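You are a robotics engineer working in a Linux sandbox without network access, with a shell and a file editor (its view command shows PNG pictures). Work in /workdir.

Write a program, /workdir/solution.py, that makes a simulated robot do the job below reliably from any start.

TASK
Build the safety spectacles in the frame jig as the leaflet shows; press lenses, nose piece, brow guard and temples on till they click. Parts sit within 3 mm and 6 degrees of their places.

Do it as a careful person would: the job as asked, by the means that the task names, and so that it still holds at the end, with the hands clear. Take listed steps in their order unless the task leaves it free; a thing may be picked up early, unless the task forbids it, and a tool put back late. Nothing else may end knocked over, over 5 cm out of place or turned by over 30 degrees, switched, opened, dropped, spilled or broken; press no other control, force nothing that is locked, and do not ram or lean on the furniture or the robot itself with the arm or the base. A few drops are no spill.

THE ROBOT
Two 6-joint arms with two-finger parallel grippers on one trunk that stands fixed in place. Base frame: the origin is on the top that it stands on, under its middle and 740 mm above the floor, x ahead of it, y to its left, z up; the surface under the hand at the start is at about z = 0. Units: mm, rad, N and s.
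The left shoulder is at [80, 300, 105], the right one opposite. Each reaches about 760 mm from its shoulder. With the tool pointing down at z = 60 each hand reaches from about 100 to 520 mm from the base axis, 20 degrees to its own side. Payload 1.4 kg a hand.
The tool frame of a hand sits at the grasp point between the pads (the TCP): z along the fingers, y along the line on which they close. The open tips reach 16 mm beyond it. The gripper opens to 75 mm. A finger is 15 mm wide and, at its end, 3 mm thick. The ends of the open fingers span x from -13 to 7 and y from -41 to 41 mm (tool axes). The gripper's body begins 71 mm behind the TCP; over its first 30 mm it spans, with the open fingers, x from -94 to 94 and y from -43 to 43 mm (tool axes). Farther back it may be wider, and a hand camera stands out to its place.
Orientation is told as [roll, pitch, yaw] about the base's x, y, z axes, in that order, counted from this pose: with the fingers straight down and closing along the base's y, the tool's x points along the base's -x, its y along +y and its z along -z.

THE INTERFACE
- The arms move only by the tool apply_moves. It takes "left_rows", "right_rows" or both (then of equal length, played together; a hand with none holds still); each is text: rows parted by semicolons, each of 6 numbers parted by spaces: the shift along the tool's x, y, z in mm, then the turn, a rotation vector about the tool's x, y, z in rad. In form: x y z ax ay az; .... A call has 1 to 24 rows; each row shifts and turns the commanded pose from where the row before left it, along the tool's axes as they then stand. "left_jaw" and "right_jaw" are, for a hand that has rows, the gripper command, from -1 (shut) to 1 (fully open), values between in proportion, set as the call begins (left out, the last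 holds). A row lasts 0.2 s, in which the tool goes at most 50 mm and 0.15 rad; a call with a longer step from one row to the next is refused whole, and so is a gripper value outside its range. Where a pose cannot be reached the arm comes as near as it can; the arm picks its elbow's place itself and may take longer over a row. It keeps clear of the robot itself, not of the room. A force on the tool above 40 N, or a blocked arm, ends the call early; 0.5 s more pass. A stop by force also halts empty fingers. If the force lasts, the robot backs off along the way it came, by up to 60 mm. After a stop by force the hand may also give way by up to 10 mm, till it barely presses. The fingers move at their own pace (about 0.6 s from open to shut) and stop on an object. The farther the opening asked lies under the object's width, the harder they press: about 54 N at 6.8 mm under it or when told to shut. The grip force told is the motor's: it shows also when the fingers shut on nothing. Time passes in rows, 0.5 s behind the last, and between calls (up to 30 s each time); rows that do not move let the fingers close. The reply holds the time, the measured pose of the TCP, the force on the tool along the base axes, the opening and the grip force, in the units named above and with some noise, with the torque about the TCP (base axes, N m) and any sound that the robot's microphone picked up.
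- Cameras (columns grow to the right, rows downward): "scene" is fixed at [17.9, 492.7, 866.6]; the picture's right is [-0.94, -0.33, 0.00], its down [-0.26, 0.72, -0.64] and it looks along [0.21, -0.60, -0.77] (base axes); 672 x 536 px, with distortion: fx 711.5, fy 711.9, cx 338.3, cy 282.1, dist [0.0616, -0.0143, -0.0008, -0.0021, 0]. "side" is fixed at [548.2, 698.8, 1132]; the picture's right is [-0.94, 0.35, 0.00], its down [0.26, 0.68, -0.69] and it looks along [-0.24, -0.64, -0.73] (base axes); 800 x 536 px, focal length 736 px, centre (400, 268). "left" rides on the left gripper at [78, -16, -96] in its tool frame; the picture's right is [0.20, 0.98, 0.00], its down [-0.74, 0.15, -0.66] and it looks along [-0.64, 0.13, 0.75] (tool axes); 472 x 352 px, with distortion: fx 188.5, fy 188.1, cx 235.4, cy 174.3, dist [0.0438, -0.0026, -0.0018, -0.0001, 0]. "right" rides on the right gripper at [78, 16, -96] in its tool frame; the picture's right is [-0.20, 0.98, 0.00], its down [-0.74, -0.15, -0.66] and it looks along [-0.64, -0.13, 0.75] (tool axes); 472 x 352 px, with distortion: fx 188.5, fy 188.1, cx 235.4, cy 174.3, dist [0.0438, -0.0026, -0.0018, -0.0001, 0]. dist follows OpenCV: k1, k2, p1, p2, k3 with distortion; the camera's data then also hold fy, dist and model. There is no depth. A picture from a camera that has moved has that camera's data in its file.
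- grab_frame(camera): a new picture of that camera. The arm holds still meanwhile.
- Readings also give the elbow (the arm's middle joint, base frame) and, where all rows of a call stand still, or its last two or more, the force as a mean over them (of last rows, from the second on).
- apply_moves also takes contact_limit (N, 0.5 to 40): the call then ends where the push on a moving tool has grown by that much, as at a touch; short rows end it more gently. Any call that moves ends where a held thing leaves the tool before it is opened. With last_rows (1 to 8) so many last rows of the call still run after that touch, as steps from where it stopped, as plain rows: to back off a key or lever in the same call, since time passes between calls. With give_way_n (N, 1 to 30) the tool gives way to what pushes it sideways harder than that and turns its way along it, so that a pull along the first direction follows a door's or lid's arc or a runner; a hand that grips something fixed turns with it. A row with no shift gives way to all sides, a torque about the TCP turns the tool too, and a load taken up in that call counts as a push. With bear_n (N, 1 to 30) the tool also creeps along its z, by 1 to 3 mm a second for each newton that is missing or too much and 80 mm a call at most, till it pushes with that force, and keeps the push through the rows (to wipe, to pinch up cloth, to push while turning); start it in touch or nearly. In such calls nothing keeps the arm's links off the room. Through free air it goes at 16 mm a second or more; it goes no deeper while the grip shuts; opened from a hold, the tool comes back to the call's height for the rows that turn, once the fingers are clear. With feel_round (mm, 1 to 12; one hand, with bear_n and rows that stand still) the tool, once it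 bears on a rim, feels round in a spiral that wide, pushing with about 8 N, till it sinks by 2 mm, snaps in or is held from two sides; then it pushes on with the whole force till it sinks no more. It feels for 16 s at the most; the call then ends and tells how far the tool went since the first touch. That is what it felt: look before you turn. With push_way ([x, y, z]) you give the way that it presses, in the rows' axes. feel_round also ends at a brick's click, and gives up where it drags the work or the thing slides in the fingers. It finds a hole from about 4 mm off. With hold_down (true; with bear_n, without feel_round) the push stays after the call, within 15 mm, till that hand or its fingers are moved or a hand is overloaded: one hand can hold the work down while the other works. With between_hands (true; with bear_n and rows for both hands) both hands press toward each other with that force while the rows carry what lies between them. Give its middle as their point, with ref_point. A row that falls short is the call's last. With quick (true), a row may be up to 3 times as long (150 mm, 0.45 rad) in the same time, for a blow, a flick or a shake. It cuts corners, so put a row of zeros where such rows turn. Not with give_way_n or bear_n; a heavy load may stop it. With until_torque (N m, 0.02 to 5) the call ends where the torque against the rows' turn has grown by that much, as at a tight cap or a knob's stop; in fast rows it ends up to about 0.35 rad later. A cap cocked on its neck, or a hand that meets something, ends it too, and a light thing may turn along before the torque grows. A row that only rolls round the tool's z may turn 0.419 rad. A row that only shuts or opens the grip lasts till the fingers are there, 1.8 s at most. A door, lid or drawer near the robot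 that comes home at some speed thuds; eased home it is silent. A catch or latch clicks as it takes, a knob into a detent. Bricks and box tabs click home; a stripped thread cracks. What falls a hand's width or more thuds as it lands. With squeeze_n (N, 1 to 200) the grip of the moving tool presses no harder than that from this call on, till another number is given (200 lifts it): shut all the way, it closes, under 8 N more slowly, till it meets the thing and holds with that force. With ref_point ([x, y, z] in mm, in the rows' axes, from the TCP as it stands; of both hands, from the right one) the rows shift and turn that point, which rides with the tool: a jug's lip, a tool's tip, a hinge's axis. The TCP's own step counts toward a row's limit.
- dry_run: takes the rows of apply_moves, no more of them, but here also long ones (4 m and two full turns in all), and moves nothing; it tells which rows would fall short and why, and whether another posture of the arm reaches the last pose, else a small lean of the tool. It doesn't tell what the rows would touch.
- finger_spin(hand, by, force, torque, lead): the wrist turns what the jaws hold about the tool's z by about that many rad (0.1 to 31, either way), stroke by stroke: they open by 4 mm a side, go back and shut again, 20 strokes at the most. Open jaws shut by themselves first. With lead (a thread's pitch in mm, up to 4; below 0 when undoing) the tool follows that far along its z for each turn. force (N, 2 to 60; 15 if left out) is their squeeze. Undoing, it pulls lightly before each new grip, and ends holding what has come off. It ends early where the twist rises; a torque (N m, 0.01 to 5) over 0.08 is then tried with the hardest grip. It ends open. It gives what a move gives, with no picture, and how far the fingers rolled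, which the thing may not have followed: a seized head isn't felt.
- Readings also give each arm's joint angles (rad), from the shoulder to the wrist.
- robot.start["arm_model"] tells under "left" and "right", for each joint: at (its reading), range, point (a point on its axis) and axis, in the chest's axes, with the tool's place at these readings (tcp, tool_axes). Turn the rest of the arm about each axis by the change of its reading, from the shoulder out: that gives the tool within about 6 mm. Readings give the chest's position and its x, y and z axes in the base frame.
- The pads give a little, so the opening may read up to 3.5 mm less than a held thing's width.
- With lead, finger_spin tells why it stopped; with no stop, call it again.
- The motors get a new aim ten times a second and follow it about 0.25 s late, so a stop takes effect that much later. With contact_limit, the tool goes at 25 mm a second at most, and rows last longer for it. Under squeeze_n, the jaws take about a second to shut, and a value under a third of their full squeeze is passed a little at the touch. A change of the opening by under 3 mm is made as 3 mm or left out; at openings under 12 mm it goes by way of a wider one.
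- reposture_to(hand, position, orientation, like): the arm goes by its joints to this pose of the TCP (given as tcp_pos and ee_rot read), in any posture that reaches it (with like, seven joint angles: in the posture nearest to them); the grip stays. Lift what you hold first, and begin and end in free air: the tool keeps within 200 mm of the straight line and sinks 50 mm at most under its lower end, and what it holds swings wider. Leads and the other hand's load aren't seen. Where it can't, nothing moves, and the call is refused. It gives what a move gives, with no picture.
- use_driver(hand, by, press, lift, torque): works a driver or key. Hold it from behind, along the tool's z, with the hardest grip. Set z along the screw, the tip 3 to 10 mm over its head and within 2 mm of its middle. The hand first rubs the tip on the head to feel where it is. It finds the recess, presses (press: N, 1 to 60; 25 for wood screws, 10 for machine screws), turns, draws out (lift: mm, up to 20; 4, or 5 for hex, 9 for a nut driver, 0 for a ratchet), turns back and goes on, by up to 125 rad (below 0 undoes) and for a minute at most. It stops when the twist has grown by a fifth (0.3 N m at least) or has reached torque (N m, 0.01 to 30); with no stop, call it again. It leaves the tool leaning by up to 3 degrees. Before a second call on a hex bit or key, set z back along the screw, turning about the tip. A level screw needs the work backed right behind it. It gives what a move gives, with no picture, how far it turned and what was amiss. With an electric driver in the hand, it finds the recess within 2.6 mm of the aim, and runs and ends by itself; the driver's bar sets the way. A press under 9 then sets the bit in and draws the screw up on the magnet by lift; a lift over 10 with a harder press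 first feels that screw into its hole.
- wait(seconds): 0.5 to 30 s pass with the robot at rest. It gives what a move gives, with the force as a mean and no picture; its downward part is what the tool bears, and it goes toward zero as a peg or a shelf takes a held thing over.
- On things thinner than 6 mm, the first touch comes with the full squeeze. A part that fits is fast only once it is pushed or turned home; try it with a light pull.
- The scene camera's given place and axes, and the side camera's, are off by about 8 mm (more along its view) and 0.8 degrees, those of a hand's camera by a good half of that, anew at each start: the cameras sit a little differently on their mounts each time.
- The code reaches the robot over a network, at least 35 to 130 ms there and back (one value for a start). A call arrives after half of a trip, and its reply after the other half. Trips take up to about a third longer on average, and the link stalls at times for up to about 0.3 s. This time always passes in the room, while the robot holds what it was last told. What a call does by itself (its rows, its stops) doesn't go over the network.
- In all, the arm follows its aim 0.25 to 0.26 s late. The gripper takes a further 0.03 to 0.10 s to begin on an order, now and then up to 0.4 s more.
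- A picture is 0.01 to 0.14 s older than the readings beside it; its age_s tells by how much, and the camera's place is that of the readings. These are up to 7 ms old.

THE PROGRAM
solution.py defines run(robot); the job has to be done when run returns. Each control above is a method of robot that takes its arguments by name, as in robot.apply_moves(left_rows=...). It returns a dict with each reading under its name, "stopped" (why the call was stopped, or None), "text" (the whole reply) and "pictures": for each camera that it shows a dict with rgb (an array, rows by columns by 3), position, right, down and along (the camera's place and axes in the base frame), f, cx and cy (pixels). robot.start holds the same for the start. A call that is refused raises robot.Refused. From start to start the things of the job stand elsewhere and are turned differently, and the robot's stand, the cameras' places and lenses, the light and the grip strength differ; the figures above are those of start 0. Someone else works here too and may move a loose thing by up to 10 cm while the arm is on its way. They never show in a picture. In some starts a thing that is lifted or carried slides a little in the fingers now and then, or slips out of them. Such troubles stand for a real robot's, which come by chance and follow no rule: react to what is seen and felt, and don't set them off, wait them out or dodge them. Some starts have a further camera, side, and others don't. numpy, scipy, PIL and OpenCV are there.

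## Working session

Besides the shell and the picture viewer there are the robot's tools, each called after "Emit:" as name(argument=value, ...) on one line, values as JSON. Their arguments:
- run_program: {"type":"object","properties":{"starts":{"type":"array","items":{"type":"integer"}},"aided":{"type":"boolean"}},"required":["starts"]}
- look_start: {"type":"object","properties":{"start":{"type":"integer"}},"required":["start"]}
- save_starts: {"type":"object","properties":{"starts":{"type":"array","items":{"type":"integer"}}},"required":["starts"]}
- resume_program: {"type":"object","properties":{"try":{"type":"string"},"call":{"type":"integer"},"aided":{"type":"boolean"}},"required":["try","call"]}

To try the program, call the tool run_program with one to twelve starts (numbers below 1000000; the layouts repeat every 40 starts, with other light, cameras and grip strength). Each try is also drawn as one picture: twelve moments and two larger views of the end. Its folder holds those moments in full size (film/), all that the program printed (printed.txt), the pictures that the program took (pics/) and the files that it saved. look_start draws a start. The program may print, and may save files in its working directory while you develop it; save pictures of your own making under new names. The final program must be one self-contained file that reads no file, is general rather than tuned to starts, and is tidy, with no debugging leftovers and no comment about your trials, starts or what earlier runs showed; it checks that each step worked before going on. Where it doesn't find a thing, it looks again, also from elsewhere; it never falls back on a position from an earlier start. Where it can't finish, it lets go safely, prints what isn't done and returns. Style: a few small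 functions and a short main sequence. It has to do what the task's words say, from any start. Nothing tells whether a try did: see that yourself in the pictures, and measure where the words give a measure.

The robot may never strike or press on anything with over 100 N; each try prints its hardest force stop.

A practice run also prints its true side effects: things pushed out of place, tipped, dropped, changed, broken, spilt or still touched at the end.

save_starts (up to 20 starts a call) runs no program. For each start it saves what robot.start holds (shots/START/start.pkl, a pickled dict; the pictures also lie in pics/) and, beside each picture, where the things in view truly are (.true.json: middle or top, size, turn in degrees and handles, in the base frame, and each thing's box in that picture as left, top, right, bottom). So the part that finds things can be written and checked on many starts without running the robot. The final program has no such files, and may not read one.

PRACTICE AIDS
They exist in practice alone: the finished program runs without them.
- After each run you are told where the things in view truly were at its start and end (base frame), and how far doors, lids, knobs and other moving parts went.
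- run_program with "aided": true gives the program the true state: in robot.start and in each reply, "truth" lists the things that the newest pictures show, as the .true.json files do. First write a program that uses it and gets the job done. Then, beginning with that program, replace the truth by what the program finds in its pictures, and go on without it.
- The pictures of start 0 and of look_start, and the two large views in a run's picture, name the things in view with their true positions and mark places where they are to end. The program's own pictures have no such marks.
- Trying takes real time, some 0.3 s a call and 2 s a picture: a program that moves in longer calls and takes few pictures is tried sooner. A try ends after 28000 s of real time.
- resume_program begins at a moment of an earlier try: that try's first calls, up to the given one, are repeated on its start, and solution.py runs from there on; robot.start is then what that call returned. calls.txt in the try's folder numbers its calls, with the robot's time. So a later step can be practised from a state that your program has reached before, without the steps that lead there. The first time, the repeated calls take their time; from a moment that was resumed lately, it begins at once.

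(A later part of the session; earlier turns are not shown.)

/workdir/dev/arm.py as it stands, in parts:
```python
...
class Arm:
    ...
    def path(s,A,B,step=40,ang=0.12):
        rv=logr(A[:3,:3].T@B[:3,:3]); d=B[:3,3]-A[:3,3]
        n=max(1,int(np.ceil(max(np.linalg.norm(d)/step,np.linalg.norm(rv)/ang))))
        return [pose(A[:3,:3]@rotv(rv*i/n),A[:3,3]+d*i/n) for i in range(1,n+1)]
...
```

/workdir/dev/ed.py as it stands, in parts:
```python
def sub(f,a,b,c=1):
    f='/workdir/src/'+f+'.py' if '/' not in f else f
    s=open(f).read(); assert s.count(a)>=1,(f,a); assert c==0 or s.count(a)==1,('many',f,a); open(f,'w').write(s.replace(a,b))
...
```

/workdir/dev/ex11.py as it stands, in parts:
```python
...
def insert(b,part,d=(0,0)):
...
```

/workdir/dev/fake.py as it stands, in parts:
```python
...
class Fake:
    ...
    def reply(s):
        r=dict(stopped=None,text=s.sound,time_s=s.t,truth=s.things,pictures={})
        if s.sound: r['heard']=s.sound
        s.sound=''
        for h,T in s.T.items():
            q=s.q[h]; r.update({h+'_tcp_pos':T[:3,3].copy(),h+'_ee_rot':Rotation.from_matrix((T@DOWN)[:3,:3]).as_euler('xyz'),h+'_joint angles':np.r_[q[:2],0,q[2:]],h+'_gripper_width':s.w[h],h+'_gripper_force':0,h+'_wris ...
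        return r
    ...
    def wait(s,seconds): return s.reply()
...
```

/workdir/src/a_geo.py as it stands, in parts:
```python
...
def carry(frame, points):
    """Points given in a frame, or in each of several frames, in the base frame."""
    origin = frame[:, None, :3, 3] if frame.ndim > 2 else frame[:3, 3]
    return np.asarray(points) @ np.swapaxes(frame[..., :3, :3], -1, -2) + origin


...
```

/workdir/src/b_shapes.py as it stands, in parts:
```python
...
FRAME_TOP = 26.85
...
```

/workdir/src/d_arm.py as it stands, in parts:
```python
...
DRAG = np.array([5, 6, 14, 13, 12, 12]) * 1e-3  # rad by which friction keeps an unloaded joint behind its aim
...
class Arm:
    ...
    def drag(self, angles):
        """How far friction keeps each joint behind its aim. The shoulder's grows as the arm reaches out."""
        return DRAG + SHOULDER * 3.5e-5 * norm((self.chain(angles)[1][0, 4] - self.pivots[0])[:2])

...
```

```bash
cd /workdir; cat src/g_job.py
```

```text
# ---------------------------------------------------------------- taking parts

def usable(bench, arm, part, place, grips, lift, slack):
    """The cost of each grip in which the arm can hold the part at a place and lift it; inf where it can't."""
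    costs = np.full(len(grips), np.inf)
    tools = place @ np.array([grip.tool for grip in grips])
    steep = np.flatnonzero(tools[:, 2, 2] < -0.3)
    if len(steep):
        (low, room), (high, high_room) = arm.solve(tools[steep]), arm.solve(shift(z=lift) @ tools[steep])
        for k, start, end, spare in zip(steep, low, high, np.minimum(room, high_room)):
            clear = spare > 0.05 and bench.room(arm, np.linspace(start, end, 3), grips[k].width + slack, part).min()
            if clear > 0.5:
                costs[k] = grips[k].cost + np.arccos(min(-tools[k, 2, 2], 1)) * 5 + 0.1 / spare + 5 / clear
    return costs


def seat_costs(bench, part, grips):
    place = bench.frame @ part.seat @ shift(z=min(part.entry, 2))
    costs = usable(bench, bench.right, part, place, grips, part.entry + 14, 4)
    return np.where([grip.cost < ROUGH for grip in grips], costs, np.inf)


def table_costs(bench, part, place, grips):
    return usable(bench, bench.right, part, place, grips, 25, 10)


def widest(bench, arm, angles, width, part):
    """The widest opening about a part that the things around leave room for."""
    return width + next((slack for slack in (40, 28, 18, 12) if bench.room(arm, [angles], width + slack, part)[0] > 3), 8)


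def close_on(arm, part, place, grip):
    held = inv(arm.tool()) @ place
    arm.jaws(0, part.squeeze)
    print("  closed", arm.robot.n, arm.side, arm.opening(), "miss", fmt(inv(held), grip.tool))  #D
    if not 0.4 * grip.width < arm.opening() < grip.width + 3:
        arm.jaws(grip.width + 14)
        arm.glide(arm.tool() @ shift(z=-25))
        raise Trouble(f"the fingers missed the {part.name}")
    squared = slid(held, -gap(held @ grip.tool @ TIPS, TIPS) * [0, 1, 0, 1, 0, 1])
    arm.load, arm.grip, arm.held = part, grip._replace(width=arm.opening()), squared


def look_again(bench, part, depth):
    """Corrects a part's place from where the right hand is; its height is known within depth."""
    fit = refit(bench, bench.right.look(), part, part.place, doubt([3, 3, depth], [0.7, 0.7, 2]))
    if fit.quality < 0.4 or apart(fit.place, part.place)[0] > 10:
        raise Trouble(f"the {part.name} is not where it was")
    part.place = fit.place


def feel_top(arm, part, grip):
    """Corrects the height of a thin part by touching its middle with the shut fingertips."""
    tool, opening = part.place @ grip.tool, arm.opening()
    top, tip = part.middle() + UP * part.crown / 2, lowest_tip(tool)
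    arm.jaws(0)
    arm.glide(arm.tool(arm.hover(shift(*top - (tool @ tip)[:3, 3]) @ tool, tip, 8)))
    found = arm.feel(tip, top[2] + 1, top[2] - 8)
    rise = arm.level(tip) + FLEX - top[2]
    print("  top", arm.robot.n, found, round(rise, 2))  #D
    arm.land(tip, top[2] + rise + 10)
    arm.jaws(opening)
    if not found:
        raise Trouble(f"the {part.name} is not to be felt")
    part.place = shift(z=rise) @ part.place


def pick(bench, part, grip):
    """Takes a part up from where it lies."""
    arm, thin = bench.right, part.shape.high[2] < 8
    arm.jaws(widest(bench, arm, arm.reach(part.place @ grip.tool), grip.width, part))
    bench.travel(arm, arm.hover(part.place @ grip.tool, TIPS, 25))
    look_again(bench, part, 1)
    if thin:
        feel_top(arm, part, grip)
    arm.nudge(arm.hover(part.place @ grip.tool, TIPS, 11))
    look_again(bench, part, 0.1 if thin else 1)
    tips = part.place @ grip.tool @ TIPS
    arm.line_up(TIPS, tips, 0.7)
    arm.land(TIPS, tips[2, 3])
    for _ in range(4):
        if abs(arm.level(TIPS) - tips[2, 3]) > (0.5 if thin else 1):
            arm.nudge(arm.landing(arm.angles(), TIPS, tips[2, 3]), SHOULDER)
    place, part.handled = part.place, True
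    close_on(arm, part, place, grip)
    part.place = None
    arm.rise(25)


def let_go(bench, arm):
    part, arm.load = arm.load, None
    arm.jaws(widest(bench, arm, arm.angles(), arm.opening(), part))


def put_down(bench, part, place):
    arm = bench.right
    bench.travel(arm, arm.reach(shift(z=25) @ place @ inv(arm.held)))
    arm.glide(arm.tool(arm.hover(place @ inv(arm.held), arm.held, 8)))
    arm.feel(arm.held, place[2, 3], place[2, 3] - 10)
    part.place = part.settled(arm.tool() @ arm.held)
    let_go(bench, arm)
    arm.rise(25)


def spare_place(bench, part, grip, rest, wanted):
    """A pose on free table where the right hand can set the part down and a wanted grip gets at it, or None."""
    base, dice, options = np.r_[bench.right.pivots[0, :2], 0], bench.dice, []
    blocks = [box for box in bench.blocks(part) if box[1][:2].min() < 1000]
    for _ in range(300):
        point = base + carry(turn(z=dice.uniform(-50, 75)), (dice.uniform(200, 400), 0, 0))
        place = shift(*point) @ turn(z=dice.uniform(0, 360)) @ rest
        if len(options) < 5 and clearance(blocks, carry(place, part.shape.points[::10])) > 30:
            cost = table_costs(bench, part, shift(z=1) @ place, [grip])[0]
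            cost += 2 * table_costs(bench, part, place, wanted).min() if cost < np.inf else 0
            options += [(cost, place)] if cost < np.inf else []
    return min(options, key=lambda option: option[0])[1] if options else None


MEETING = np.array([270, -60, 150])


def between_hands(held, width, grips):
    """How far a hand that takes a part in each of the grips stays from the hand that holds it."""
    points, radii = hand_balls(width + 12)
    giving = points[None], radii
    tools = held @ np.array([grip.tool for grip in grips])
    room = np.zeros(len(grips))
    for each in {grip.width for grip in grips}:
        alike, (points, radii) = np.array([grip.width == each for grip in grips]), hand_balls(each + 24)
        room[alike] = np.min([between_bodies((carry(tools[alike] @ shift(z=-back), points), radii), giving)
                              for back in (0, 20)], 0)
    return room


def meeting(bench, part, giver, held, width, grip):
    """The giver's joint angles at which the other hand can best take the part in a grip, or None."""
    taker, dice = bench.other(giver), bench.dice
    places = np.array([pose(axes, MEETING + dice.uniform([-30, -20, -20], [50, 80, 40]))
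                       for axes in Rotation.random(4000, random_state=dice).as_matrix()])
    for arm, tool in ((giver, inv(held)), (taker, grip.tool)):
        places = places[(places @ tool)[:, :3, 2] @ np.r_[(MEETING - arm.pivots[0])[:2] / 500, -0.7] > 0.3]
    if len(places):
        (giving, a), (taking, b) = giver.solve(places @ inv(held)), taker.solve(places @ grip.tool)
        waiting, c = taker.solve(places @ grip.tool @ shift(z=-35))
        spare = np.min([a, b, c, giver.solve(places @ inv(held) @ shift(z=-35))[1]], 0)
        for k in [k for k in np.argsort(-spare) if spare[k] > 0.15][:30]:
            bare = giver.body(giving[k], width + 12, loaded=False)
            if (bench.room(taker, [taking[k], waiting[k]], grip.width + 24, part, bare).min() > 3
                    and bench.room(giver, [giving[k]], width, part, taker.body(bench.parking(taker), 0, False))[0] > 10):
                return giving[k]
    return None


def next_grip(bench, part, giver, given, wanted, need):
    """A grip, so many mm clear of the given one, in which the other hand can take over on the way to a wanted grip."""
    grips = wanted if giver is bench.left else part.grips[::len(part.grips) // 600 + 1]
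    rooms = between_hands(inv(given.tool), given.width, grips)
    costs = [grip.cost + 40 / room + bench.dice.uniform(0, 2) if room > need else np.inf
             for grip, room in zip(grips, rooms)]
    for grip in [grips[k] for k in np.argsort(costs) if costs[k] < np.inf][:4 if need > 3 and grips is wanted else 40]:
        if ((grips is wanted or next_grip(bench, part, bench.left, grip, wanted, 8))
                and meeting(bench, part, giver, inv(given.tool), given.width, grip) is not None):
            return grip
    return None


def hand_over(bench, part, giver, wanted):
    taker = bench.other(giver)
    grip = next_grip(bench, part, giver, giver.grip._replace(tool=inv(giver.held)), wanted, 3)
    angles = meeting(bench, part, giver, giver.held, giver.opening(), grip) if grip else None
    if angles is None:
        raise Trouble(f"no way to pass the {part.name} from hand to hand")
    print("  pass", taker.side, (grip.tool @ TIPS)[:3, 3], "z", grip.tool[:3, 2], "x", grip.tool[:3, 0], between_hands(giver.held, giver.opening(), [grip]))  #D
    bench.travel(giver, angles)
    taker.jaws(grip.width + 24)
    bench.travel(taker, taker.reach(giver.tool() @ giver.held @ grip.tool @ shift(z=-35)))
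    for back, mm in ((14, 6), (0, 2), (0, 1.5)):
        sight_hands(bench, part, giver, mm, mm / 4)
        taker.glide(giver.tool() @ giver.held @ grip.tool @ shift(z=-back), 5)
    close_on(taker, part, giver.tool() @ giver.held, grip)
    let_go(bench, giver)
    giver.glide(giver.tool() @ shift(z=-35))
    bench.park(giver)


def table_turn(bench, part, grip, wanted):
    """Where a squat part could be set down from a grip to be taken anew, or None."""
    return spare_place(bench, part, grip, part.rests[0], wanted) if part.shape.high[2] < 15 else None


def first_grip(bench, part, at_seat, wanted):
    """The best grip on the part as it lies: one that suits its seat, else one that leads on to a wanted grip."""
    here = table_costs(bench, part, part.place, part.grips)
    print(part.name, "grips", np.isfinite(here).sum(), np.isfinite(at_seat).sum(), "best", (here / 2 + at_seat).min(), at_seat.min())  #D
    if (here + at_seat).min() < np.inf:
        return part.grips[np.argmin(here / 2 + at_seat)]
    for grip in [part.grips[k] for k in np.argsort(here) if here[k] < np.inf][:12]:
        if table_turn(bench, part, grip, wanted) is not None or next_grip(bench, part, bench.right, grip, wanted, 8):
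            return grip
    raise Trouble(f"no way to grip the {part.name}")


def fetch(bench, part):
    """Gets the part into the right hand in a grip that suits its seat."""
    right, at_seat = bench.right, seat_costs(bench, part, part.grips)
    wanted = [grip._replace(cost=cost) for grip, cost in zip(part.grips, at_seat) if cost < at_seat.min() + 2]
    for _ in range(10 * bool(wanted)):
        if bench.left.load:
            hand_over(bench, part, bench.left, wanted)
        elif not right.load:
            locate(bench, part)
            pick(bench, part, first_grip(bench, part, at_seat, wanted))
        elif seat_costs(bench, part, [right.grip])[0] < np.inf:
            return
        elif (place := table_turn(bench, part, right.grip._replace(tool=inv(right.held)), wanted)) is not None:
            put_down(bench, part, place)
        else:
            hand_over(bench, part, right, wanted)
    raise Trouble(f"no grip on the {part.name} that suits its seat")


# ---------------------------------------------------------------- fitting parts

def offset(bench, part):
    """How far the held part is beside its seat, and how high its feet are over it."""
    local = inv(bench.frame @ part.seat) @ bench.right.tool() @ bench.right.held
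    return local[:2, 3], carry(local, part.feet)[:, 2]


def likeliest(misses):
    """Where the way into the seat most likely is, after landings that missed it."""
    spots = np.array(list(product(np.linspace(-2, 2, 21), repeat=2)))
    chance = np.exp(-(spots ** 2).sum(1))
    for miss in misses:
        chance *= 1 - 0.8 * np.exp(-1.5 * ((spots - miss) ** 2).sum(1))
    return spots[np.argmax(chance)]


def land_at(bench, part, aim, inward):
    """Lowers the held part at a spot beside its seat till it touches or has gone on, and looks at it there."""
    arm, clear = bench.right, UP + bench.frame[:3, :3] @ inward
    spot = part.seat @ shift(*aim, part.entry)
    arm.nudge(arm.hover(bench.frame @ spot @ shift(*inward) @ inv(arm.held), arm.held, 7), clear=clear)
    view = arm.look()
    sight_frame(bench, view)
    sight_load(bench, view)
    goal = bench.frame @ spot
    arm.line_up(arm.held, goal, 0.25, clear)
    arm.feel(arm.held, goal[2, 3] - 1, goal[2, 3] - 7)
    state(bench, part, f"landed {aim}")  #D
    view = arm.look()
    sight_frame(bench, view)
    return view


def landings(bench, part):
    """Lowers the held part onto its peg or rim again and again, and yields whenever it has gone on.

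    On short pegs it is first set down beside the hole, to learn how high their tops are.
    """
    arm, misses = bench.right, []
    inward = np.array([-np.sign(part.seat[0, 3]), 0, 0]) * (part.shape is TEMPLE)
    above = part.seat @ shift(*8 * inward + UP * (part.entry + 18))
    bench.travel(arm, arm.reach(bench.frame @ above @ inv(arm.held)))
    view = arm.look()
    sight_frame(bench, view)
    sight_load(bench, view)
    for attempt in range(12):
        probing = attempt == 0 and 0 < part.sink < 3
        view = land_at(bench, part, (2.7, 0) if probing else likeliest(misses), inward)
        sunk = part.entry - offset(bench, part)[1].max()
        touching = abs(sunk) < 3 and (probing or sunk < part.sink or not part.sink)
        sight_load(bench, view, touching)
        beside, heights = offset(bench, part)
        if (norm(beside) < 0.9 and heights.max() < part.entry + 1.5 if not part.sink
                else not touching and sunk > part.sink and norm(beside) < 3):
            yield
        elif part.sink:
            misses.append(beside)
        if sunk > 5:
            arm.rise(part.entry + 6 - offset(bench, part)[1].min(), 4)
        else:
            arm.land(arm.held, (bench.frame @ part.seat)[2, 3] + part.entry + 8)
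    raise Trouble(f"the {part.name} does not find its seat")


def press(bench, part, rider):
    """Presses harder and harder till the part clicks, and once more. Tells whether it has stayed in."""
    arm, clicks, start = bench.right, bench.right.clicks, bench.right.angles()
    for force in (7, 13, 18, 22, 26, 30, 34):
        clicked = arm.clicks > clicks
        arm.push(start, rider, force)
        state(bench, part, force, rider)  #D
        if clicked or (arm.tool(start) @ rider - arm.tool() @ rider)[2, 3] > 16:
            break
    arm.push(start, rider, 2)
    return arm.clicks > clicks


def press_crown(bench, part):
    """Presses a part that lies in its seat with the shut fingertips."""
    arm = bench.right
    tool, tip = arm.tool(), lowest_tip(arm.tool())
    crown = part.seat @ shift(z=part.crown + 2)
    arm.jaws(0)
    arm.glide(arm.tool(arm.hover(pose(tool[:3, :3], (bench.frame @ crown)[:3, 3]) @ inv(tip), tip, 10)))
    sight_frame(bench, arm.look())
    goal = pose(tool[:3, :3], (bench.frame @ crown)[:3, 3])
    arm.line_up(tip, goal, 0.6)
    clicked = arm.feel(tip, goal[2, 3] + 1, goal[2, 3] - 6) and press(bench, part, tip)
    arm.rise(20)
    return clicked


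def slide_down(bench, part):
    """Takes a part down the hinge's tongue. Tells whether it is home."""
    arm = bench.right
    arm.glide(bench.frame @ part.seat @ shift(z=-1) @ inv(arm.held), 2.5)
    state(bench, part, "down")  #D
    if part.clicks:
        return press(bench, part, arm.held)
    arm.feel(arm.held, arm.level(arm.held) - 2, (bench.frame @ part.seat)[2, 3] - 5)
    view = arm.look()
    sight_frame(bench, view)
    sight_load(bench, view)
    return abs(offset(bench, part)[1].max()) < 3


def withdraw(bench, part):
    """Lets go of a part in its seat and draws the fingers off, watching that the frame does not come along."""
    arm = bench.right
    let_go(bench, arm)
    part.place, part.fitted, start = bench.frame @ part.seat, True, arm.tool()
    for aside in (0, 8, 16):
        with suppress(Trouble):
            arm.glide(shift(z=4) @ start @ shift(z=-18), 6)
            view = arm.look()
            sight_frame(bench, view)
            return view
        arm.glide(start, 4)
        arm.glide(shift(*bench.frame[:3, 0] * np.sign((inv(bench.frame) @ start)[0, 3]) * 8) @ start, 4)
        start = arm.tool()
    raise Trouble("the frame is not in its place")


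def fit(bench, part):
    """Puts the held part on its seat and presses it home."""
    for _ in landings(bench, part):
        if part.crown or slide_down(bench, part):
            break
    view = withdraw(bench, part)
    snap(bench, [view], part, part.place, "off")  #D
    if part.crown and not (press_crown(bench, part) or press_crown(bench, part)):
        part.fitted, part.place = False, part.place @ shift(z=2)
        raise Trouble(f"the {part.name} does not click")
    print("FITTED", part.name, bench.robot.n)  #D


# ---------------------------------------------------------------- the job

def learn_hands(bench):
    """Lifts the hands clear and finds where their cameras sit."""
    for arm in (bench.right, bench.left):
        arm.glide(shift(z=50) @ arm.tool() @ turn(y=-12), 30)
        arm.resync()
        for _ in range(4):
            if find_eye(arm):
                break
            arm.glide(shift(x=-30, z=10) @ arm.tool() @ turn(y=-8, z=20), 30)
    bench.park(bench.left)


def learn_right_arm(bench):
    find_frame(bench)
    calibrate(bench, bench.right, 5, 175)
    feel_eye(bench)
    calibrate(bench, bench.right, 8, 175)


def survey(bench):
    """Finds all parts, the tall ones from close by."""
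    search(bench, bench.parts[6:] + bench.parts[:6])
    bench.unseen = []
    for part in bench.parts[6:]:
        locate(bench, part)


def learn_left_arm(bench):
    bench.park(bench.right)
    calibrate(bench, bench.left, 5, 230)
    bench.park(bench.left)


def mount(bench, part):
    fetch(bench, part)
    fit(bench, part)


def back_off(bench):
    """Lifts the hands off whatever they were at."""
    for arm in (bench.right, bench.left):
        if not bench.other(arm).load or not arm.load:
            with suppress(Trouble):
                arm.rise(20 * (arm.tool()[2, 3] < 110))


def insist(bench, step, *arguments):
    """Does a step, and after a trouble backs off and does it again."""
    for left in range(5, -1, -1):
        try:
            return step(bench, *arguments)
        except Trouble as trouble:
            print(f"Trouble: {trouble}.")
            print("TROUBLE", bench.robot.n)  #D
            back_off(bench)
            if not left:
                raise


def run(robot):
    bench = Bench(robot)
    for step in (learn_hands, learn_right_arm, survey, learn_left_arm):
        insist(bench, step)
    for part in bench.parts:
        checkpoint(bench, part)  #D
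        insist(bench, mount, part)
    bench.park(bench.right)
```

```bash
cd /workdir; cat dev/fake.py dev/harness.py dev/build.py dev/resume.py dev/sn.py dev/tt.py dev/sl.py dev/ed.py
```

```text
"""Kinematic stand-in with flat-shaded pictures, to catch bugs: python dev/fake.py START"""
from L import *
import runpy
exec(open('dev/tr.py').read())
COL={'lens':(45,45,48),'nose':(190,160,20),'guard':(215,90,25),'shield':(100,125,160),'temple':(25,35,80)}
class Fake:
    class Refused(Exception): pass
    def __init__(s,n):
        s.st=pickle.load(open(f'shots/{n}/start.pkl','rb')); s.things=[t for f in sorted(glob.glob(f'shots/{n}/pics/*.true.json')) for t in json.load(open(f))['things']]
        s.arms={h:Arm(Still(s.st),h) for h in('left','right')}; s.T={h:a.reading() for h,a in s.arms.items()}; s.q={h:a.angles() for h,a in s.arms.items()}; s.w={h:75. for h in s.T}; s.C=dict(s.T)
        if not any(t['name']=='frame front' for t in s.things):
            h=[t for t in s.things if 'hinge' in t['name']][0]; s.things.append(dict(name='frame front',centre=[h['pivot'][0]-15,h['pivot'][1]+(69 if 'right' in h['name'] else -69),28],yaw=-90))
        s.F=true_frame(s.things); s.parts=all_parts(); s.hold={}; s.t=0; s.sound=''
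        for p in s.parts: p.place=true_place(p,s.things)
        if s.parts[1].place is None: s.parts[1].place=s.parts[0].place@shift(y=-70)
        for k,y in((5,-65),(7,70),(6,135)): s.parts[k].place=s.parts[4].place@shift(y=y)
        s.stand={p.name:p.place for p in s.parts}
        s.start=dict(s.st); s.start.update(s.reply()); s.start['pictures']={c:s.pic(c) for c in s.st['pictures']}
    def reply(s):
        r=dict(stopped=None,text=s.sound,time_s=s.t,truth=s.things,pictures={})
        if s.sound: r['heard']=s.sound
        s.sound=''
        for h,T in s.T.items():
            q=s.q[h]; r.update({h+'_tcp_pos':T[:3,3].copy(),h+'_ee_rot':Rotation.from_matrix((T@DOWN)[:3,:3]).as_euler('xyz'),h+'_joint angles':np.r_[q[:2],0,q[2:]],h+'_gripper_width':s.w[h],h+'_gripper_force':0,h+'_wrist_force':[0,0,0],h+'_mean force':[0,0,0]})
        return r
    def pic(s,c):
        p=dict(s.st['pictures'][c]); C=s.T[c]@s.arms[c].mount if c in s.T else camera_pose(p); p['dist']=[0]*5
        p.update(position=C[:3,3],right=C[:3,0],down=C[:3,1],along=C[:3,2]); v=View(p,C); im=np.full(v.rgb.shape,(190,190,185),np.float32)
        items=[(FRAME.solids+HINGE+mirrored(HINGE),s.F,(25,35,80),1e9)]+[(q.shape.face.solids,q.place,[v for k,v in COL.items() if k in q.name][0],norm(carry(q.place,q.shape.middle)-C[:3,3])) for q in s.parts]
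        items+=[(finger_solids(s.w[h])+palm_solids(s.w[h]),s.T[h],(35,35,35),-(h==c)) for h in s.T]
        for so,pl,col,_ in sorted(items,key=lambda i:-i[3]):
            m=cv2.resize(np.roll(v.mask([(so,pl)]),(2,2),(0,1)).astype(np.float32),tuple(v.size),interpolation=cv2.INTER_AREA)[...,None]; im=im*(1-m)+m*col
        p['rgb']=cv2.GaussianBlur(im,(0,0),.6).astype(np.uint8); return p
    def grab_frame(s,camera): return dict(pictures={camera:s.pic(camera)},text='',stopped=None)
    def wait(s,seconds): return s.reply()
    def apply_moves(s,**k):
        for h in s.T:
            if h+'_rows' not in k: continue
            if h+'_jaw' in k:
                w=(k[h+'_jaw']+1)*37.5; got=None
                for p in s.parts:
                    P=carry(inv(s.T[h])@p.place,p.shape.points); P=P[(P[:,2]<16)&(P[:,2]>-20)&(P[:,0]<8)&(P[:,0]>-5-.86*(16-P[:,2]))&(abs(P[:,1])<s.w[h]/2+1)]
                    if len(P) and np.ptp(P[:,1])>w and not p.fitted: got=p; w=np.ptp(P[:,1])
                s.w[h]=w; old=s.hold.pop(h,(None,))[0]
                if got: s.hold[h]=got,inv(s.T[h])@got.place
                elif old and not any(x[0] is old for x in s.hold.values()):
                    for seat in [old.seat]+([shift(x=-2*old.seat[0,3])@old.seat] if 'temple' in old.name else []):
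                        if apart(old.place,s.F@seat)[0]<6: old.place=s.F@seat; old.fitted=True
            rows=[np.array(r.split(),float) for r in k[h+'_rows'].split(';')]; assert len(rows)<=24
            for r in rows:
                assert norm(r[:3])<=50 and norm(r[3:])<=.15; s.C[h]=s.C[h]@twist(np.eye(4),r); s.t+=.2; old=s.q[h],s.T[h]
                q,room=s.arms[h].solve(s.C[h],s.q[h]); s.q[h]=np.clip(s.q[h],q[0]-DRAG,q[0]+DRAG); s.T[h]=s.arms[h].tool(s.q[h])
                low=carry(s.T[h],(1.4,0,16)); hp=s.hold.get(h)
                off=(inv(s.F@hp[0].seat)@s.T[h]@hp[1])[:3,3] if hp else None; was=(inv(s.F@hp[0].seat)@old[1]@hp[1])[2,3] if hp else 0
                if hp and 'temple' in hp[0].name and abs(off[0])>100: off[0]-=138*np.sign(off[0])
                floor=max([0]+[carry(p.place,p.shape.points)[:,2].max() for p in s.parts if norm((p.middle()-low)[:2])<15 and p.shape.high[2]<15])
                lim=(0 if norm(off[:2])<.9 or was<hp[0].entry-.3 else hp[0].entry) if hp else 0
                under=(lim-off[2] if norm(off[:2])<15 else -(s.T[h]@hp[1])[2,3]) if hp else floor-carry(s.T[h],[(-4.2,0,16),(6.8,0,16)])[:,2].min() if s.w[h]<1 else -1
                if under>0:
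                    lifted=shift(z=under)@s.T[h]; old=s.arms[h].solve(lifted,s.q[h])[0][0],lifted
                    s.q[h],s.T[h]=old
                    if q[0][1]-s.q[h][1]>.06 and not lim: s.sound='snap'
                if room[0]<-.005 and room[0]>-1 and (np.minimum(q[0]-s.arms[h].limits[:,0],s.arms[h].limits[:,1]-q[0])<0).any(): print('FAKE: out of reach',h,q,room)
            if h in s.hold: s.hold[h][0].place=s.T[h]@s.hold[h][1]
        s.t+=.5; return s.reply()
if __name__=='__main__':
    g=runpy.run_path('solution.py')
    for n in sys.argv[1:]:
        os.chdir('/workdir'); r=Fake(int(n)); os.chdir('/tmp'); print('== start',n); g['run'](r); print('time',r.t)
import pickle, time, traceback
np.set_printoptions(precision=2,suppress=True,linewidth=170)
LOG=[]; DEG=np.array([1,1,1,57.3,57.3,57.3])
class Rec:
    def __init__(s,robot): s._r=robot; s.start=robot.start; s.Refused=robot.Refused; s.truth={}; s.n=0; s.see(robot.start)
    def see(s,rep):
        for t in rep.get('truth') or []: s.truth[t['name']+(str(round(t['centre'][0]/30)) if t['name'] in('click temple',) else '')]=t
    def __getattr__(s,k):
        def call(**kw):
            rep=getattr(s._r,k)(**kw); s.see(rep); s.n+=1; s.last=rep
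            LOG.append(dict(kind=k,n=s.n,kw=kw,rep=rep)); return rep
        return call
def note(tag,**kw): LOG.append(dict(kind='note',tag=tag,**kw))
def fmt(T,ref=np.eye(4)): return gap(inv(ref)@T,np.eye(4))*[1,1,1,57.3,57.3,57.3]
def snap(b,views,part,place,tag=''):
    note('snap',views=[dict(camera=v.camera,rgb=v.rgb.clip(0,255).astype(np.uint8),f=v.focal[0],fy=v.focal[1],cx=v.centre[0],cy=v.centre[1],dist=v.lens) for v in views],n=b.robot.n,part=part and part.name,place=place,frame=b.frame,
         hands=[(a.opening(),a.tool()) for a in (b.right,b.left)],label=tag)
def state(b,part,tag,rider=None):
    R=b.right; rider=R.held if rider is None else rider; print('    ',tag,b.robot.n,fmt(R.tool()@rider,b.frame@part.seat)[:3 if rider is not R.held else 6],'F',R.reply['right_wrist_force'],'w',R.opening())
_run=globals().get('run')
def run(robot):
    r=Rec(robot); LOG.append(dict(kind='start',rep=robot.start)); t=time.process_time()
    try: globals().get('main',_run)(r)
    except Exception: print(traceback.format_exc()[-1500:])
    finally: pickle.dump(LOG,open('log.pkl','wb')); print('cpu %.0f s, %d pics'%(time.process_time()-t,sum(e['kind']=='grab_frame' for e in LOG)))
ARMKEYS='pivots axes home bias base lags mount eye aim clicks held'.split()
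def checkpoint(b,part):
    print('==',part.name,'call',b.robot.n,'t',b.right.reply['time_s'])
    note('state',n=b.robot.n,part=part.name,state=pickle.dumps(dict(arms=[{k:getattr(a,k) for k in ARMKEYS}|dict(load=a.load and a.load.name,grip=a.grip and tuple(a.grip),zero=a.zero) for a in(b.right,b.left)],frame=b.frame,
        parts=[(p.place,p.fitted,p.handled) for p in b.parts],stands={p.name:s for p,s in b.stands.items()},pics={c:{k:v for k,v in p.items() if k!='rgb'} for c,p in b.robot.start['pictures'].items()})))
def restore(robot,blob):
    S=pickle.loads(blob); robot.start=dict(robot.start,pictures=S['pics']); b=Bench(robot); P={p.name:p for p in b.parts}
    for a,s in zip((b.right,b.left),S['arms']): a.__dict__.update(s); a.load=P.get(a.load); a.grip=a.grip and Grip(*a.grip)
    for p,s in zip(b.parts,S['parts']): p.place,p.fitted,p.handled=s
    b.frame=S['frame']; b.stands={P[k]:v for k,v in S['stands'].items()}; b.unseen=[]; return b
import sys,glob,re
src=''.join(open(f).read() for f in sorted(glob.glob('src/*.py')))
if sys.argv[1:]==['final']:
    src='\n'.join(l for l in src.split('\n') if not l.endswith('#D'))
else:
    src+='\n'+open('dev/harness.py').read()+''.join(open(f'dev/{a}.py').read() for a in sys.argv[1:])
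open('solution.py','w').write(src)
"""python dev/resume.py RUN START PART [extra..] -> solution.py that goes on from that checkpoint"""
from L import *
L=log(int(sys.argv[1]),int(sys.argv[2])); e=[e for e in notes(L,'state') if e['part']==sys.argv[3]][0]
os.system('python dev/build.py '+' '.join(sys.argv[4:]))
open('solution.py','a').write(f'''
def main(robot):
    b=restore(robot,{e['state']!r}); robot.n={e['n']}
    if 'experiment' in globals(): return experiment(b)
    for part in b.parts[[p.name for p in b.parts].index({e['part']!r}):]:
        checkpoint(b,part); insist(b,mount,part)
''')
print('resume at call',e['n'])
"""montage of snaps: python dev/sn.py RUN START [zoom=Z] [n1 n2 ..|list]"""
from L import *
L=log(int(sys.argv[1]),int(sys.argv[2])); N=notes(L,'snap'); P={p.name:p for p in all_parts()}; ims=[]; lab=[]; A=sys.argv[3:]; z=2.5; W=380; bare='bare' in A
for a in A:
    if a.startswith('zoom='): z=float(a[5:])
if 'list' in A: print([(e['n'],e['part'],len(e['views']),e['label']) for e in N]); sys.exit()
want=[]
for a in A:
    if a[0].isdigit(): want+=list(range(int(a.split('-')[0]),int(a.split('-')[-1])+1))
for e in N:
    if e['n'] not in want: continue
    for p in e['views']:
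        v=View(p,p['camera']); sh=P[e['part']].shape if e['part'] else FRAME; c=v.project(carry(e['place'],[sh.middle*[1,1,0 if e['part'] else 1]+[0,0,5]]))[0]
        M=np.array([[z,0,W/2-z*c[0]],[0,z,W/2-z*c[1]]]); im=cv2.warpAffine(p['rgb'][...,::-1],M,(W,W),flags=cv2.INTER_CUBIC); im=(255*(im/255.)**.7).astype(np.uint8)
        hid=v.mask([(finger_solids(w),T) for w,T in e['hands']]); w,T=e['hands'][0]
        for s_,pl,col,h in((sh,e['place'],(0,0,255),hid),(Shape(FRAME.solids+HINGE[1:2]+mirrored(HINGE[1:2])+JIG[2:]),e['frame'],(0,255,0),hid|v.mask([(sh.solids,e['place'])])),(Shape(finger_solids(w),spacing=3),T,(255,255,0),hid*0)):
            for u in ([] if bare else v.outline(s_,pl,h)[1]): x,y=np.round(M@[*u,1]).astype(int); cv2.rectangle(im,(x,y),(x+1,y),col,-1)
        ims.append(im); lab.append(f"{e['n']} {e['label']}")
mont(ims,min(4,len(ims)),'v/s.png',1,lab)
"""truth of a thing relative to the frame through a run: RUN START name"""
from L import *
exec(open('dev/tr.py').read())
L=log(int(sys.argv[1]),int(sys.argv[2])); F=None; old=None
for e in L:
    if 'rep' in e:
        tr=e['rep'].get('truth') or []
        if any(t['name']=='frame front' for t in tr): F=true_frame(tr)
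        if F is None: continue
        now=[(t['name'][:11],*np.round(carry(inv(F),t['centre']),1).tolist(),t.get('yaw'),t.get('tilt'),t.get('foot_top_z')) for t in tr if any(a in t['name'] for a in sys.argv[3:]) and norm(carry(inv(F),t['centre'])[:2])<90]
        if now and now!=old: print(e.get('n'),*now,'F',F[:2,3],round(np.degrees(np.arctan2(F[1,0],F[0,0])))); old=now
"""true pose of carried things in the tool: RUN START"""
from L import *
L=log(int(sys.argv[1]),int(sys.argv[2])); S=pickle.loads(notes(L,'state')[0]['state']); b=Bench(Still(L[0]['rep'])); R=b.right; R.__dict__.update(S['arms'][0]); old=None
for e in L:
    if e['kind']=='apply_moves' and 'right_rows' in e['kw']:
        r=R.reply=e['rep']
        if r['right_gripper_force']<3 or r['right_gripper_width']<.5: old=None; continue
        T=R.tool()
        for t in r.get('truth') or []:
            if 'centre' in t and any(k in t['name'] for k in('lens','nose','guard','shield','temple')) and 'board' not in t['name']:
                c=carry(inv(T@TIPS),t['centre'])
                if norm(c)<(40 if 'temple' in t['name'] or 'guard' in t['name'] else 24):
                    if old is None or old[0]!=t['name'] or norm(c-old[1])>1.5 or t.get('tilt')!=old[2]:
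                        print(e['n'],t['name'],c.round(1),'w',r['right_gripper_width'],'tilt',t.get('tilt'),'tooltilt %.0f'%np.degrees(np.arccos(-T[2,2])),'z',t['centre'][2]); old=(t['name'],c,t.get('tilt'))
def sub(f,a,b,c=1):
    f='/workdir/src/'+f+'.py' if '/' not in f else f
    s=open(f).read(); assert s.count(a)>=1,(f,a); assert c==0 or s.count(a)==1,('many',f,a); open(f,'w').write(s.replace(a,b))
def between(f,a,b,new):
    """replace from marker a up to (not including) marker b; b=None -> to the end"""
    f='/workdir/src/'+f+'.py' if '/' not in f else f
    s=open(f).read(); i=s.index(a); j=len(s) if b is None else s.index(b,i+1); open(f,'w').write(s[:i]+new+s[j:])
```

```bash
cd /workdir; python - <<'E'
import sys; sys.path.insert(0,'dev')
from ed import *
sub('dev/fake.py',"    def wait(s,seconds)","    def reposture_to(s,hand,**k):\n        s.C[hand]=s.T[hand]; return s.reply()\n    def wait(s,seconds)")
sub('dev/fake.py',"s.q[h]=np.clip(s.q[h],q[0]-DRAG,q[0]+DRAG)","D=s.arms[h].drag(s.q[h]); s.q[h]=np.clip(s.q[h],q[0]-D,q[0]+D)")
sub('dev/fake.py',"if q[0][1]-s.q[h][1]>.06 and not lim: s.sound='snap'","if q[0][1]-s.q[h][1]>.07 and not (hp and lim): s.sound='snap'")
E
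cat dev/L.py dev/tr.py; python dev/build.py; timeout 570 python dev/fake.py 1 > /tmp/fake1.txt 2>&1; tail -60 /tmp/fake1.txt
```

```text
import sys,glob,pickle,re,os,json; sys.path.insert(0,'dev')
exec(''.join(open(f).read() for f in sorted(glob.glob('src/*.py'))))
from mont import mont
np.set_printoptions(precision=2,suppress=True,linewidth=170)
def log(run=None,start=None):
    g=sorted(glob.glob('runs/%s_*%s*/log.pkl'%('*' if run is None else '%03d'%run,'' if start is None else 'start%d'%start)))
    if start is not None: g=[x for x in g if re.search(r'start%d(\D|$)'%start,x)]
    return pickle.load(open(g[-1],'rb'))
class Still:
    def __init__(s,st): s.start=st
def notes(L,tag): return [e for e in L if e['kind']=='note' and e['tag']==tag]
def fmt(T,ref=np.eye(4)): return gap(inv(ref)@T,np.eye(4))*[1,1,1,57.3,57.3,57.3]
def fitsize(im,w,h): s=min(w/im.shape[1],h/im.shape[0]); return cv2.resize(im,None,fx=s,fy=s,interpolation=cv2.INTER_AREA if s<1 else cv2.INTER_CUBIC)
NAMES={'right lens':'right safety lens','left lens':'left safety lens','nose piece':'nose piece','brow guard':'brow guard','right shield':'right side shield','left shield':'left side shield'}
def true_frame(things):
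    t=[t for t in things if t['name']=='frame front'][0]; return shift(*t['centre'][:2])@turn(z=t['yaw'])
def true_place(part,things):
    if 'temple' in part.name:
        ts=sorted({tuple(t['centre']):t for t in things if t['name']=='click temple' and t['foot_top_z'][0]<20}.values(),key=lambda t:t['centre'][0])
        if not ts: return None
        t=ts[-1 if 'right' in part.name else 0]; R=turn(z=t['yaw']-180)
    else:
        ts=[t for t in things if t['name']==NAMES[part.name]]
        if not ts: return None
        t=ts[0]; R=turn(z=t['yaw'])@turn(x=t['tilt'] if 'guard' in part.name else 0)
    return shift(*t['centre'])@R@shift(*-part.shape.middle)
      feel 66 25.07 22.6 22.67 [0, 0, 0]
      feel 67 22.67 20.2 20.27 [0, 0, 0]
      feel 68 20.27 17.8 17.87 [0, 0, 0]
      feel 69 17.87 15.4 15.46 [0, 0, 0]
Trouble: the frame is not to be felt.
TROUBLE 72
cal [-0.72 -0.41 -0.13 -0.07  0.08  0.13] 0.9 [462] 0.15
bias right [-0.64  1.29 -1.97  1.3  -0.89 -2.05] [-0.14  0.15 -0.33] [ 351.   -184.83    0.      0.      0.    -89.91] [0.07 0.07 0.09 0.14 0.48 0.07]
  frame 81 [ 350.94 -184.91   -0.05    0.      0.02  -89.95] [0.9] [493] [0.17]
     line 81 0 [-0.06 -0.1  -0.04] [-0.06 -0.1  -0.04] [-0.01 -0.01 -0.01 -0.   -0.05 -0.02]
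      feel 83 29.84 27.4 27.47 [0, 0, 0]
      feel 84 27.47 25.0 25.07 [0, 0, 0]
      feel 85 25.07 22.6 22.67 [0, 0, 0]
      feel 86 22.67 20.2 20.27 [0, 0, 0]
      feel 87 20.27 17.8 17.87 [0, 0, 0]
      feel 88 17.87 15.4 15.46 [0, 0, 0]
Trouble: the frame is not to be felt.
TROUBLE 91
cal [-0.67 -0.18 -0.09  0.    0.06  0.13] 0.95 [554] 0.18
bias right [-0.61  1.45 -1.58  0.81 -0.79 -2.02] [-0.18  0.16 -0.18] [ 350.98 -184.83    0.      0.      0.    -89.91] [0.07 0.07 0.08 0.14 0.45 0.07]
  frame 101 [ 350.92 -184.92   -0.04    0.04   -0.02  -89.95] [0.9] [487] [0.15]
     line 101 0 [-0.11 -0.11 -0.05] [-0.11 -0.11 -0.05] [-0.01 -0.01 -0.01  0.01 -0.06 -0.  ]
      feel 103 29.84 27.4 27.47 [0, 0, 0]
      feel 104 27.47 25.0 25.07 [0, 0, 0]
      feel 105 25.07 22.6 22.67 [0, 0, 0]
      feel 106 22.67 20.2 20.27 [0, 0, 0]
      feel 107 20.27 17.8 17.87 [0, 0, 0]
      feel 108 17.87 15.4 15.47 [0, 0, 0]
Trouble: the frame is not to be felt.
TROUBLE 111
cal [-0.54 -0.19  0.01  0.17 -0.03  0.07] 0.9 [459] 0.15
bias right [-0.54  1.8  -1.91  1.08 -0.92 -1.92] [-0.19  0.11 -0.16] [ 350.94 -184.83    0.      0.      0.    -89.91] [0.07 0.06 0.08 0.13 0.44 0.07]
  frame 120 [ 350.88 -184.91   -0.06   -0.01    0.04  -89.95] [0.9] [493] [0.17]
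     line 120 0 [-0.05 -0.1  -0.04] [-0.05 -0.1  -0.04] [-0.02 -0.01 -0.02  0.01 -0.06  0.  ]
      feel 122 29.84 27.4 27.48 [0, 0, 0]
      feel 123 27.48 25.0 25.07 [0, 0, 0]
      feel 124 25.07 22.6 22.67 [0, 0, 0]
      feel 125 22.67 20.2 20.27 [0, 0, 0]
      feel 126 20.27 17.8 17.87 [0, 0, 0]
      feel 127 17.87 15.4 15.47 [0, 0, 0]
Trouble: the frame is not to be felt.
TROUBLE 130
Traceback (most recent call last):
  File "solution.py", line 1699, in run
    try: globals().get('main',_run)(r)
         ~~~~~~~~~~~~~~~~~~~~~~~~~~^^^
  File "solution.py", line 1671, in run
    insist(bench, step)
    ~~~~~~^^^^^^^^^^^^^
  File "solution.py", line 1659, in insist
    return step(bench, *arguments)
  File "solution.py", line 1624, in learn_right_arm
    feel_eye(bench)
    ~~~~~~~~^^^^^^^
  File "solution.py", line 1212, in feel_eye
    raise Trouble("the frame is not to be felt")
<run_path>.Trouble: the frame is not to be felt

cpu 21 s, 30 pics
time 152.00000000000006
```

```bash
cd /workdir; python - <<'E'
import sys; sys.path.insert(0,'dev')
from ed import *
sub('dev/fake.py',"floor=max([0]+","floor=max([FRAME_TOP*(abs(carry(inv(s.F),low)[:2])<[74,26]).all()]+")
E
timeout 570 python dev/fake.py 1 > /tmp/fake1.txt 2>&1; grep -v "feel \|line \|  frame" /tmp/fake1.txt | cut -c1-170 | tail -90
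```

```text
== start 1
eye right [-0.12  0.05  0.07  0.02 -0.01 -0.01] 1.0 0.09757251251402295
eye left [-0.1   0.12  0.2  -0.04  0.02 -0.01] 1.0 0.055264792005873815
cal [-0.58 -0.01  0.16  0.03 -0.05  0.03] 0.92 [526] 0.16
cal [ 0.19 -0.17 -0.17 -0.17  0.04  0.07] 0.96 [599] 0.16
cal [-0.03 -0.01 -0.04  0.12 -0.07  0.01] 0.92 [461] 0.15
cal [ 0.02  0.32  0.16  0.68 -0.01  0.01] 0.97 [799] 0.23
cal [ 0.01  0.04  0.16 -0.36  0.07  0.01] 0.94 [693] 0.2
bias right [-1.17  0.67 -1.29  1.2  -1.03 -2.18] [-0.01  0.31 -0.31] [ 351.03 -184.84    0.      0.      0.    -89.94] [0.07 0.04 0.07 0.08 0.55 0.06]
felt eye [46.96 19.69 26.75] [ 0.01 -0.   -1.  ]
cal [-0.14 -0.12 -0.12 -0.35  0.04 -0.01] 0.96 [644] 0.21
cal [-0.01 -0.01  0.03  0.    0.11  0.04] 0.9 [544] 0.17
cal [-0.04 -0.08  0.02 -0.1   0.02 -0.01] 0.91 [545] 0.15
bias right [-0.23 -0.6  -0.12  0.34 -0.16 -1.6 ] [ 0.07  0.12 -0.29] [ 351.06 -184.93    0.      0.      0.    -89.92] [0.03 0.03 0.06 0.12 0.5  0.06]
found right temple [ 319.55 -389.18   68.62] 1.0 0.017
found left temple [ 384.17 -385.18   69.02] 1.0 0.018
found nose piece [ 459.77 -292.45    7.25] 1.0 0.025
found brow guard [192.32 -76.53   4.69] 1.0 0.024
found right shield [ 243.1  -394.57   29.49] 1.0 0.024
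found left shield [ 177.88 -394.93   30.22] 0.99 0.018
found right lens [374.31  19.95  24.  ] 0.99 0.073
found left lens [305.59  14.56  23.41] 1.0 0.033
locate right temple 1.00/0.021/289 1.00/0.022/294 1.00/0.025/286 1.00/0.028/293
  refit 54 right temple [ 0.    0.01 -0.29 -0.06  0.09  0.13] 1.0 [294] 0.14
locate left temple 1.00/0.024/284 0.99/0.023/294 1.00/0.027/282 0.91/0.025/391
  refit 56 left temple [ 0.01  0.01 -0.13  0.04  0.1  -0.04] 1.0 [284] 0.14
cal [-0.04  0.1   0.13  0.26 -0.19 -0.05] 0.96 [814] 0.2
cal [ 0.31  0.33 -0.33 -0.15  0.15  0.25] 0.63 [244] 0.24
cal [-0.25 -0.13 -0.24  0.2   0.14 -0.  ] 0.95 [716] 0.21
cal [-0.38 -0.41  0.07 -0.18  0.08  0.03] 0.89 [437] 0.13
cal [0.17 0.08 0.03 0.19 0.03 0.04] 0.94 [516] 0.18
cal [-0.28  0.08  0.11  0.36  0.08 -0.06] 0.95 [835] 0.22
bias left [-0.23  1.99 -1.05  1.05 -0.67  2.  ] [ 0.23 -0.17  0.55] [ 351.06 -184.93    0.      0.      0.    -89.92] [0.1  0.13 0.09 0.19 0.29 0.09]
== right lens call 73 t 93.90000000000066
locate right lens 1.00/0.016/194 1.00/0.030/194 1.00/0.035/194 0.41/0.047/80
  refit 75 right lens [-0.03 -0.01  0.15  0.01 -0.03 -0.01] 1.0 [194] 0.12
locate left lens 0.62/0.023/120 0.52/0.035/100 0.52/0.038/100 0.41/0.055/80
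  refit 75 left lens [-0.04  0.39  0.18  0.   -0.03  0.17] 0.63 [122] 0.12
right lens grips 12 22 best 6.028834440639719 3.2315462399248487
  refit 78 right lens [ 0.04  0.05 -0.    0.11  0.06  0.04] 0.98 [208] 0.09
  top 83 True 0.63
  refit 87 right lens [-0.05 -0.54 -0.    0.09 -0.   -0.01] 1.0 [208] -0.06
  closed 90 right 35.804767650556144 miss [-0.57 -0.09  0.08 -0.02  0.09 -0.01]
   moved? [ 2.17 -0.2  -3.05  0.05  1.19  0.16] [0.54] [72]
  load 93  [ 0.15 -0.63 -0.12  0.07  0.11 -0.01] [0.52] [70] [0.17] off [ 0.2   0.65 20.51  0.09 -0.13 -0.02]
   moved? [ 5.41  0.33 -7.76  0.08  3.88 -0.05] [0.55] [71]
  load 95  [ 0.01  0.41  0.04  0.02  0.05 -0.04] [0.49] [66] [0.02] off [-0.59  1.39  9.26  1.37  0.41  0.04]
     landed [0. 0.] 98 [-0.16 -0.01  3.05 -0.54 -0.18  0.04] F [0, 0, 0] w 35.804767650556144
   moved? [-0.72  0.12  1.02 -0.   -0.35 -0.07] [0.51] [72]
Traceback (most recent call last):
TypeError: can't multiply sequence by non-int of type 'numpy.bool'

cpu 41 s, 35 pics
time 166.59999999999948
```

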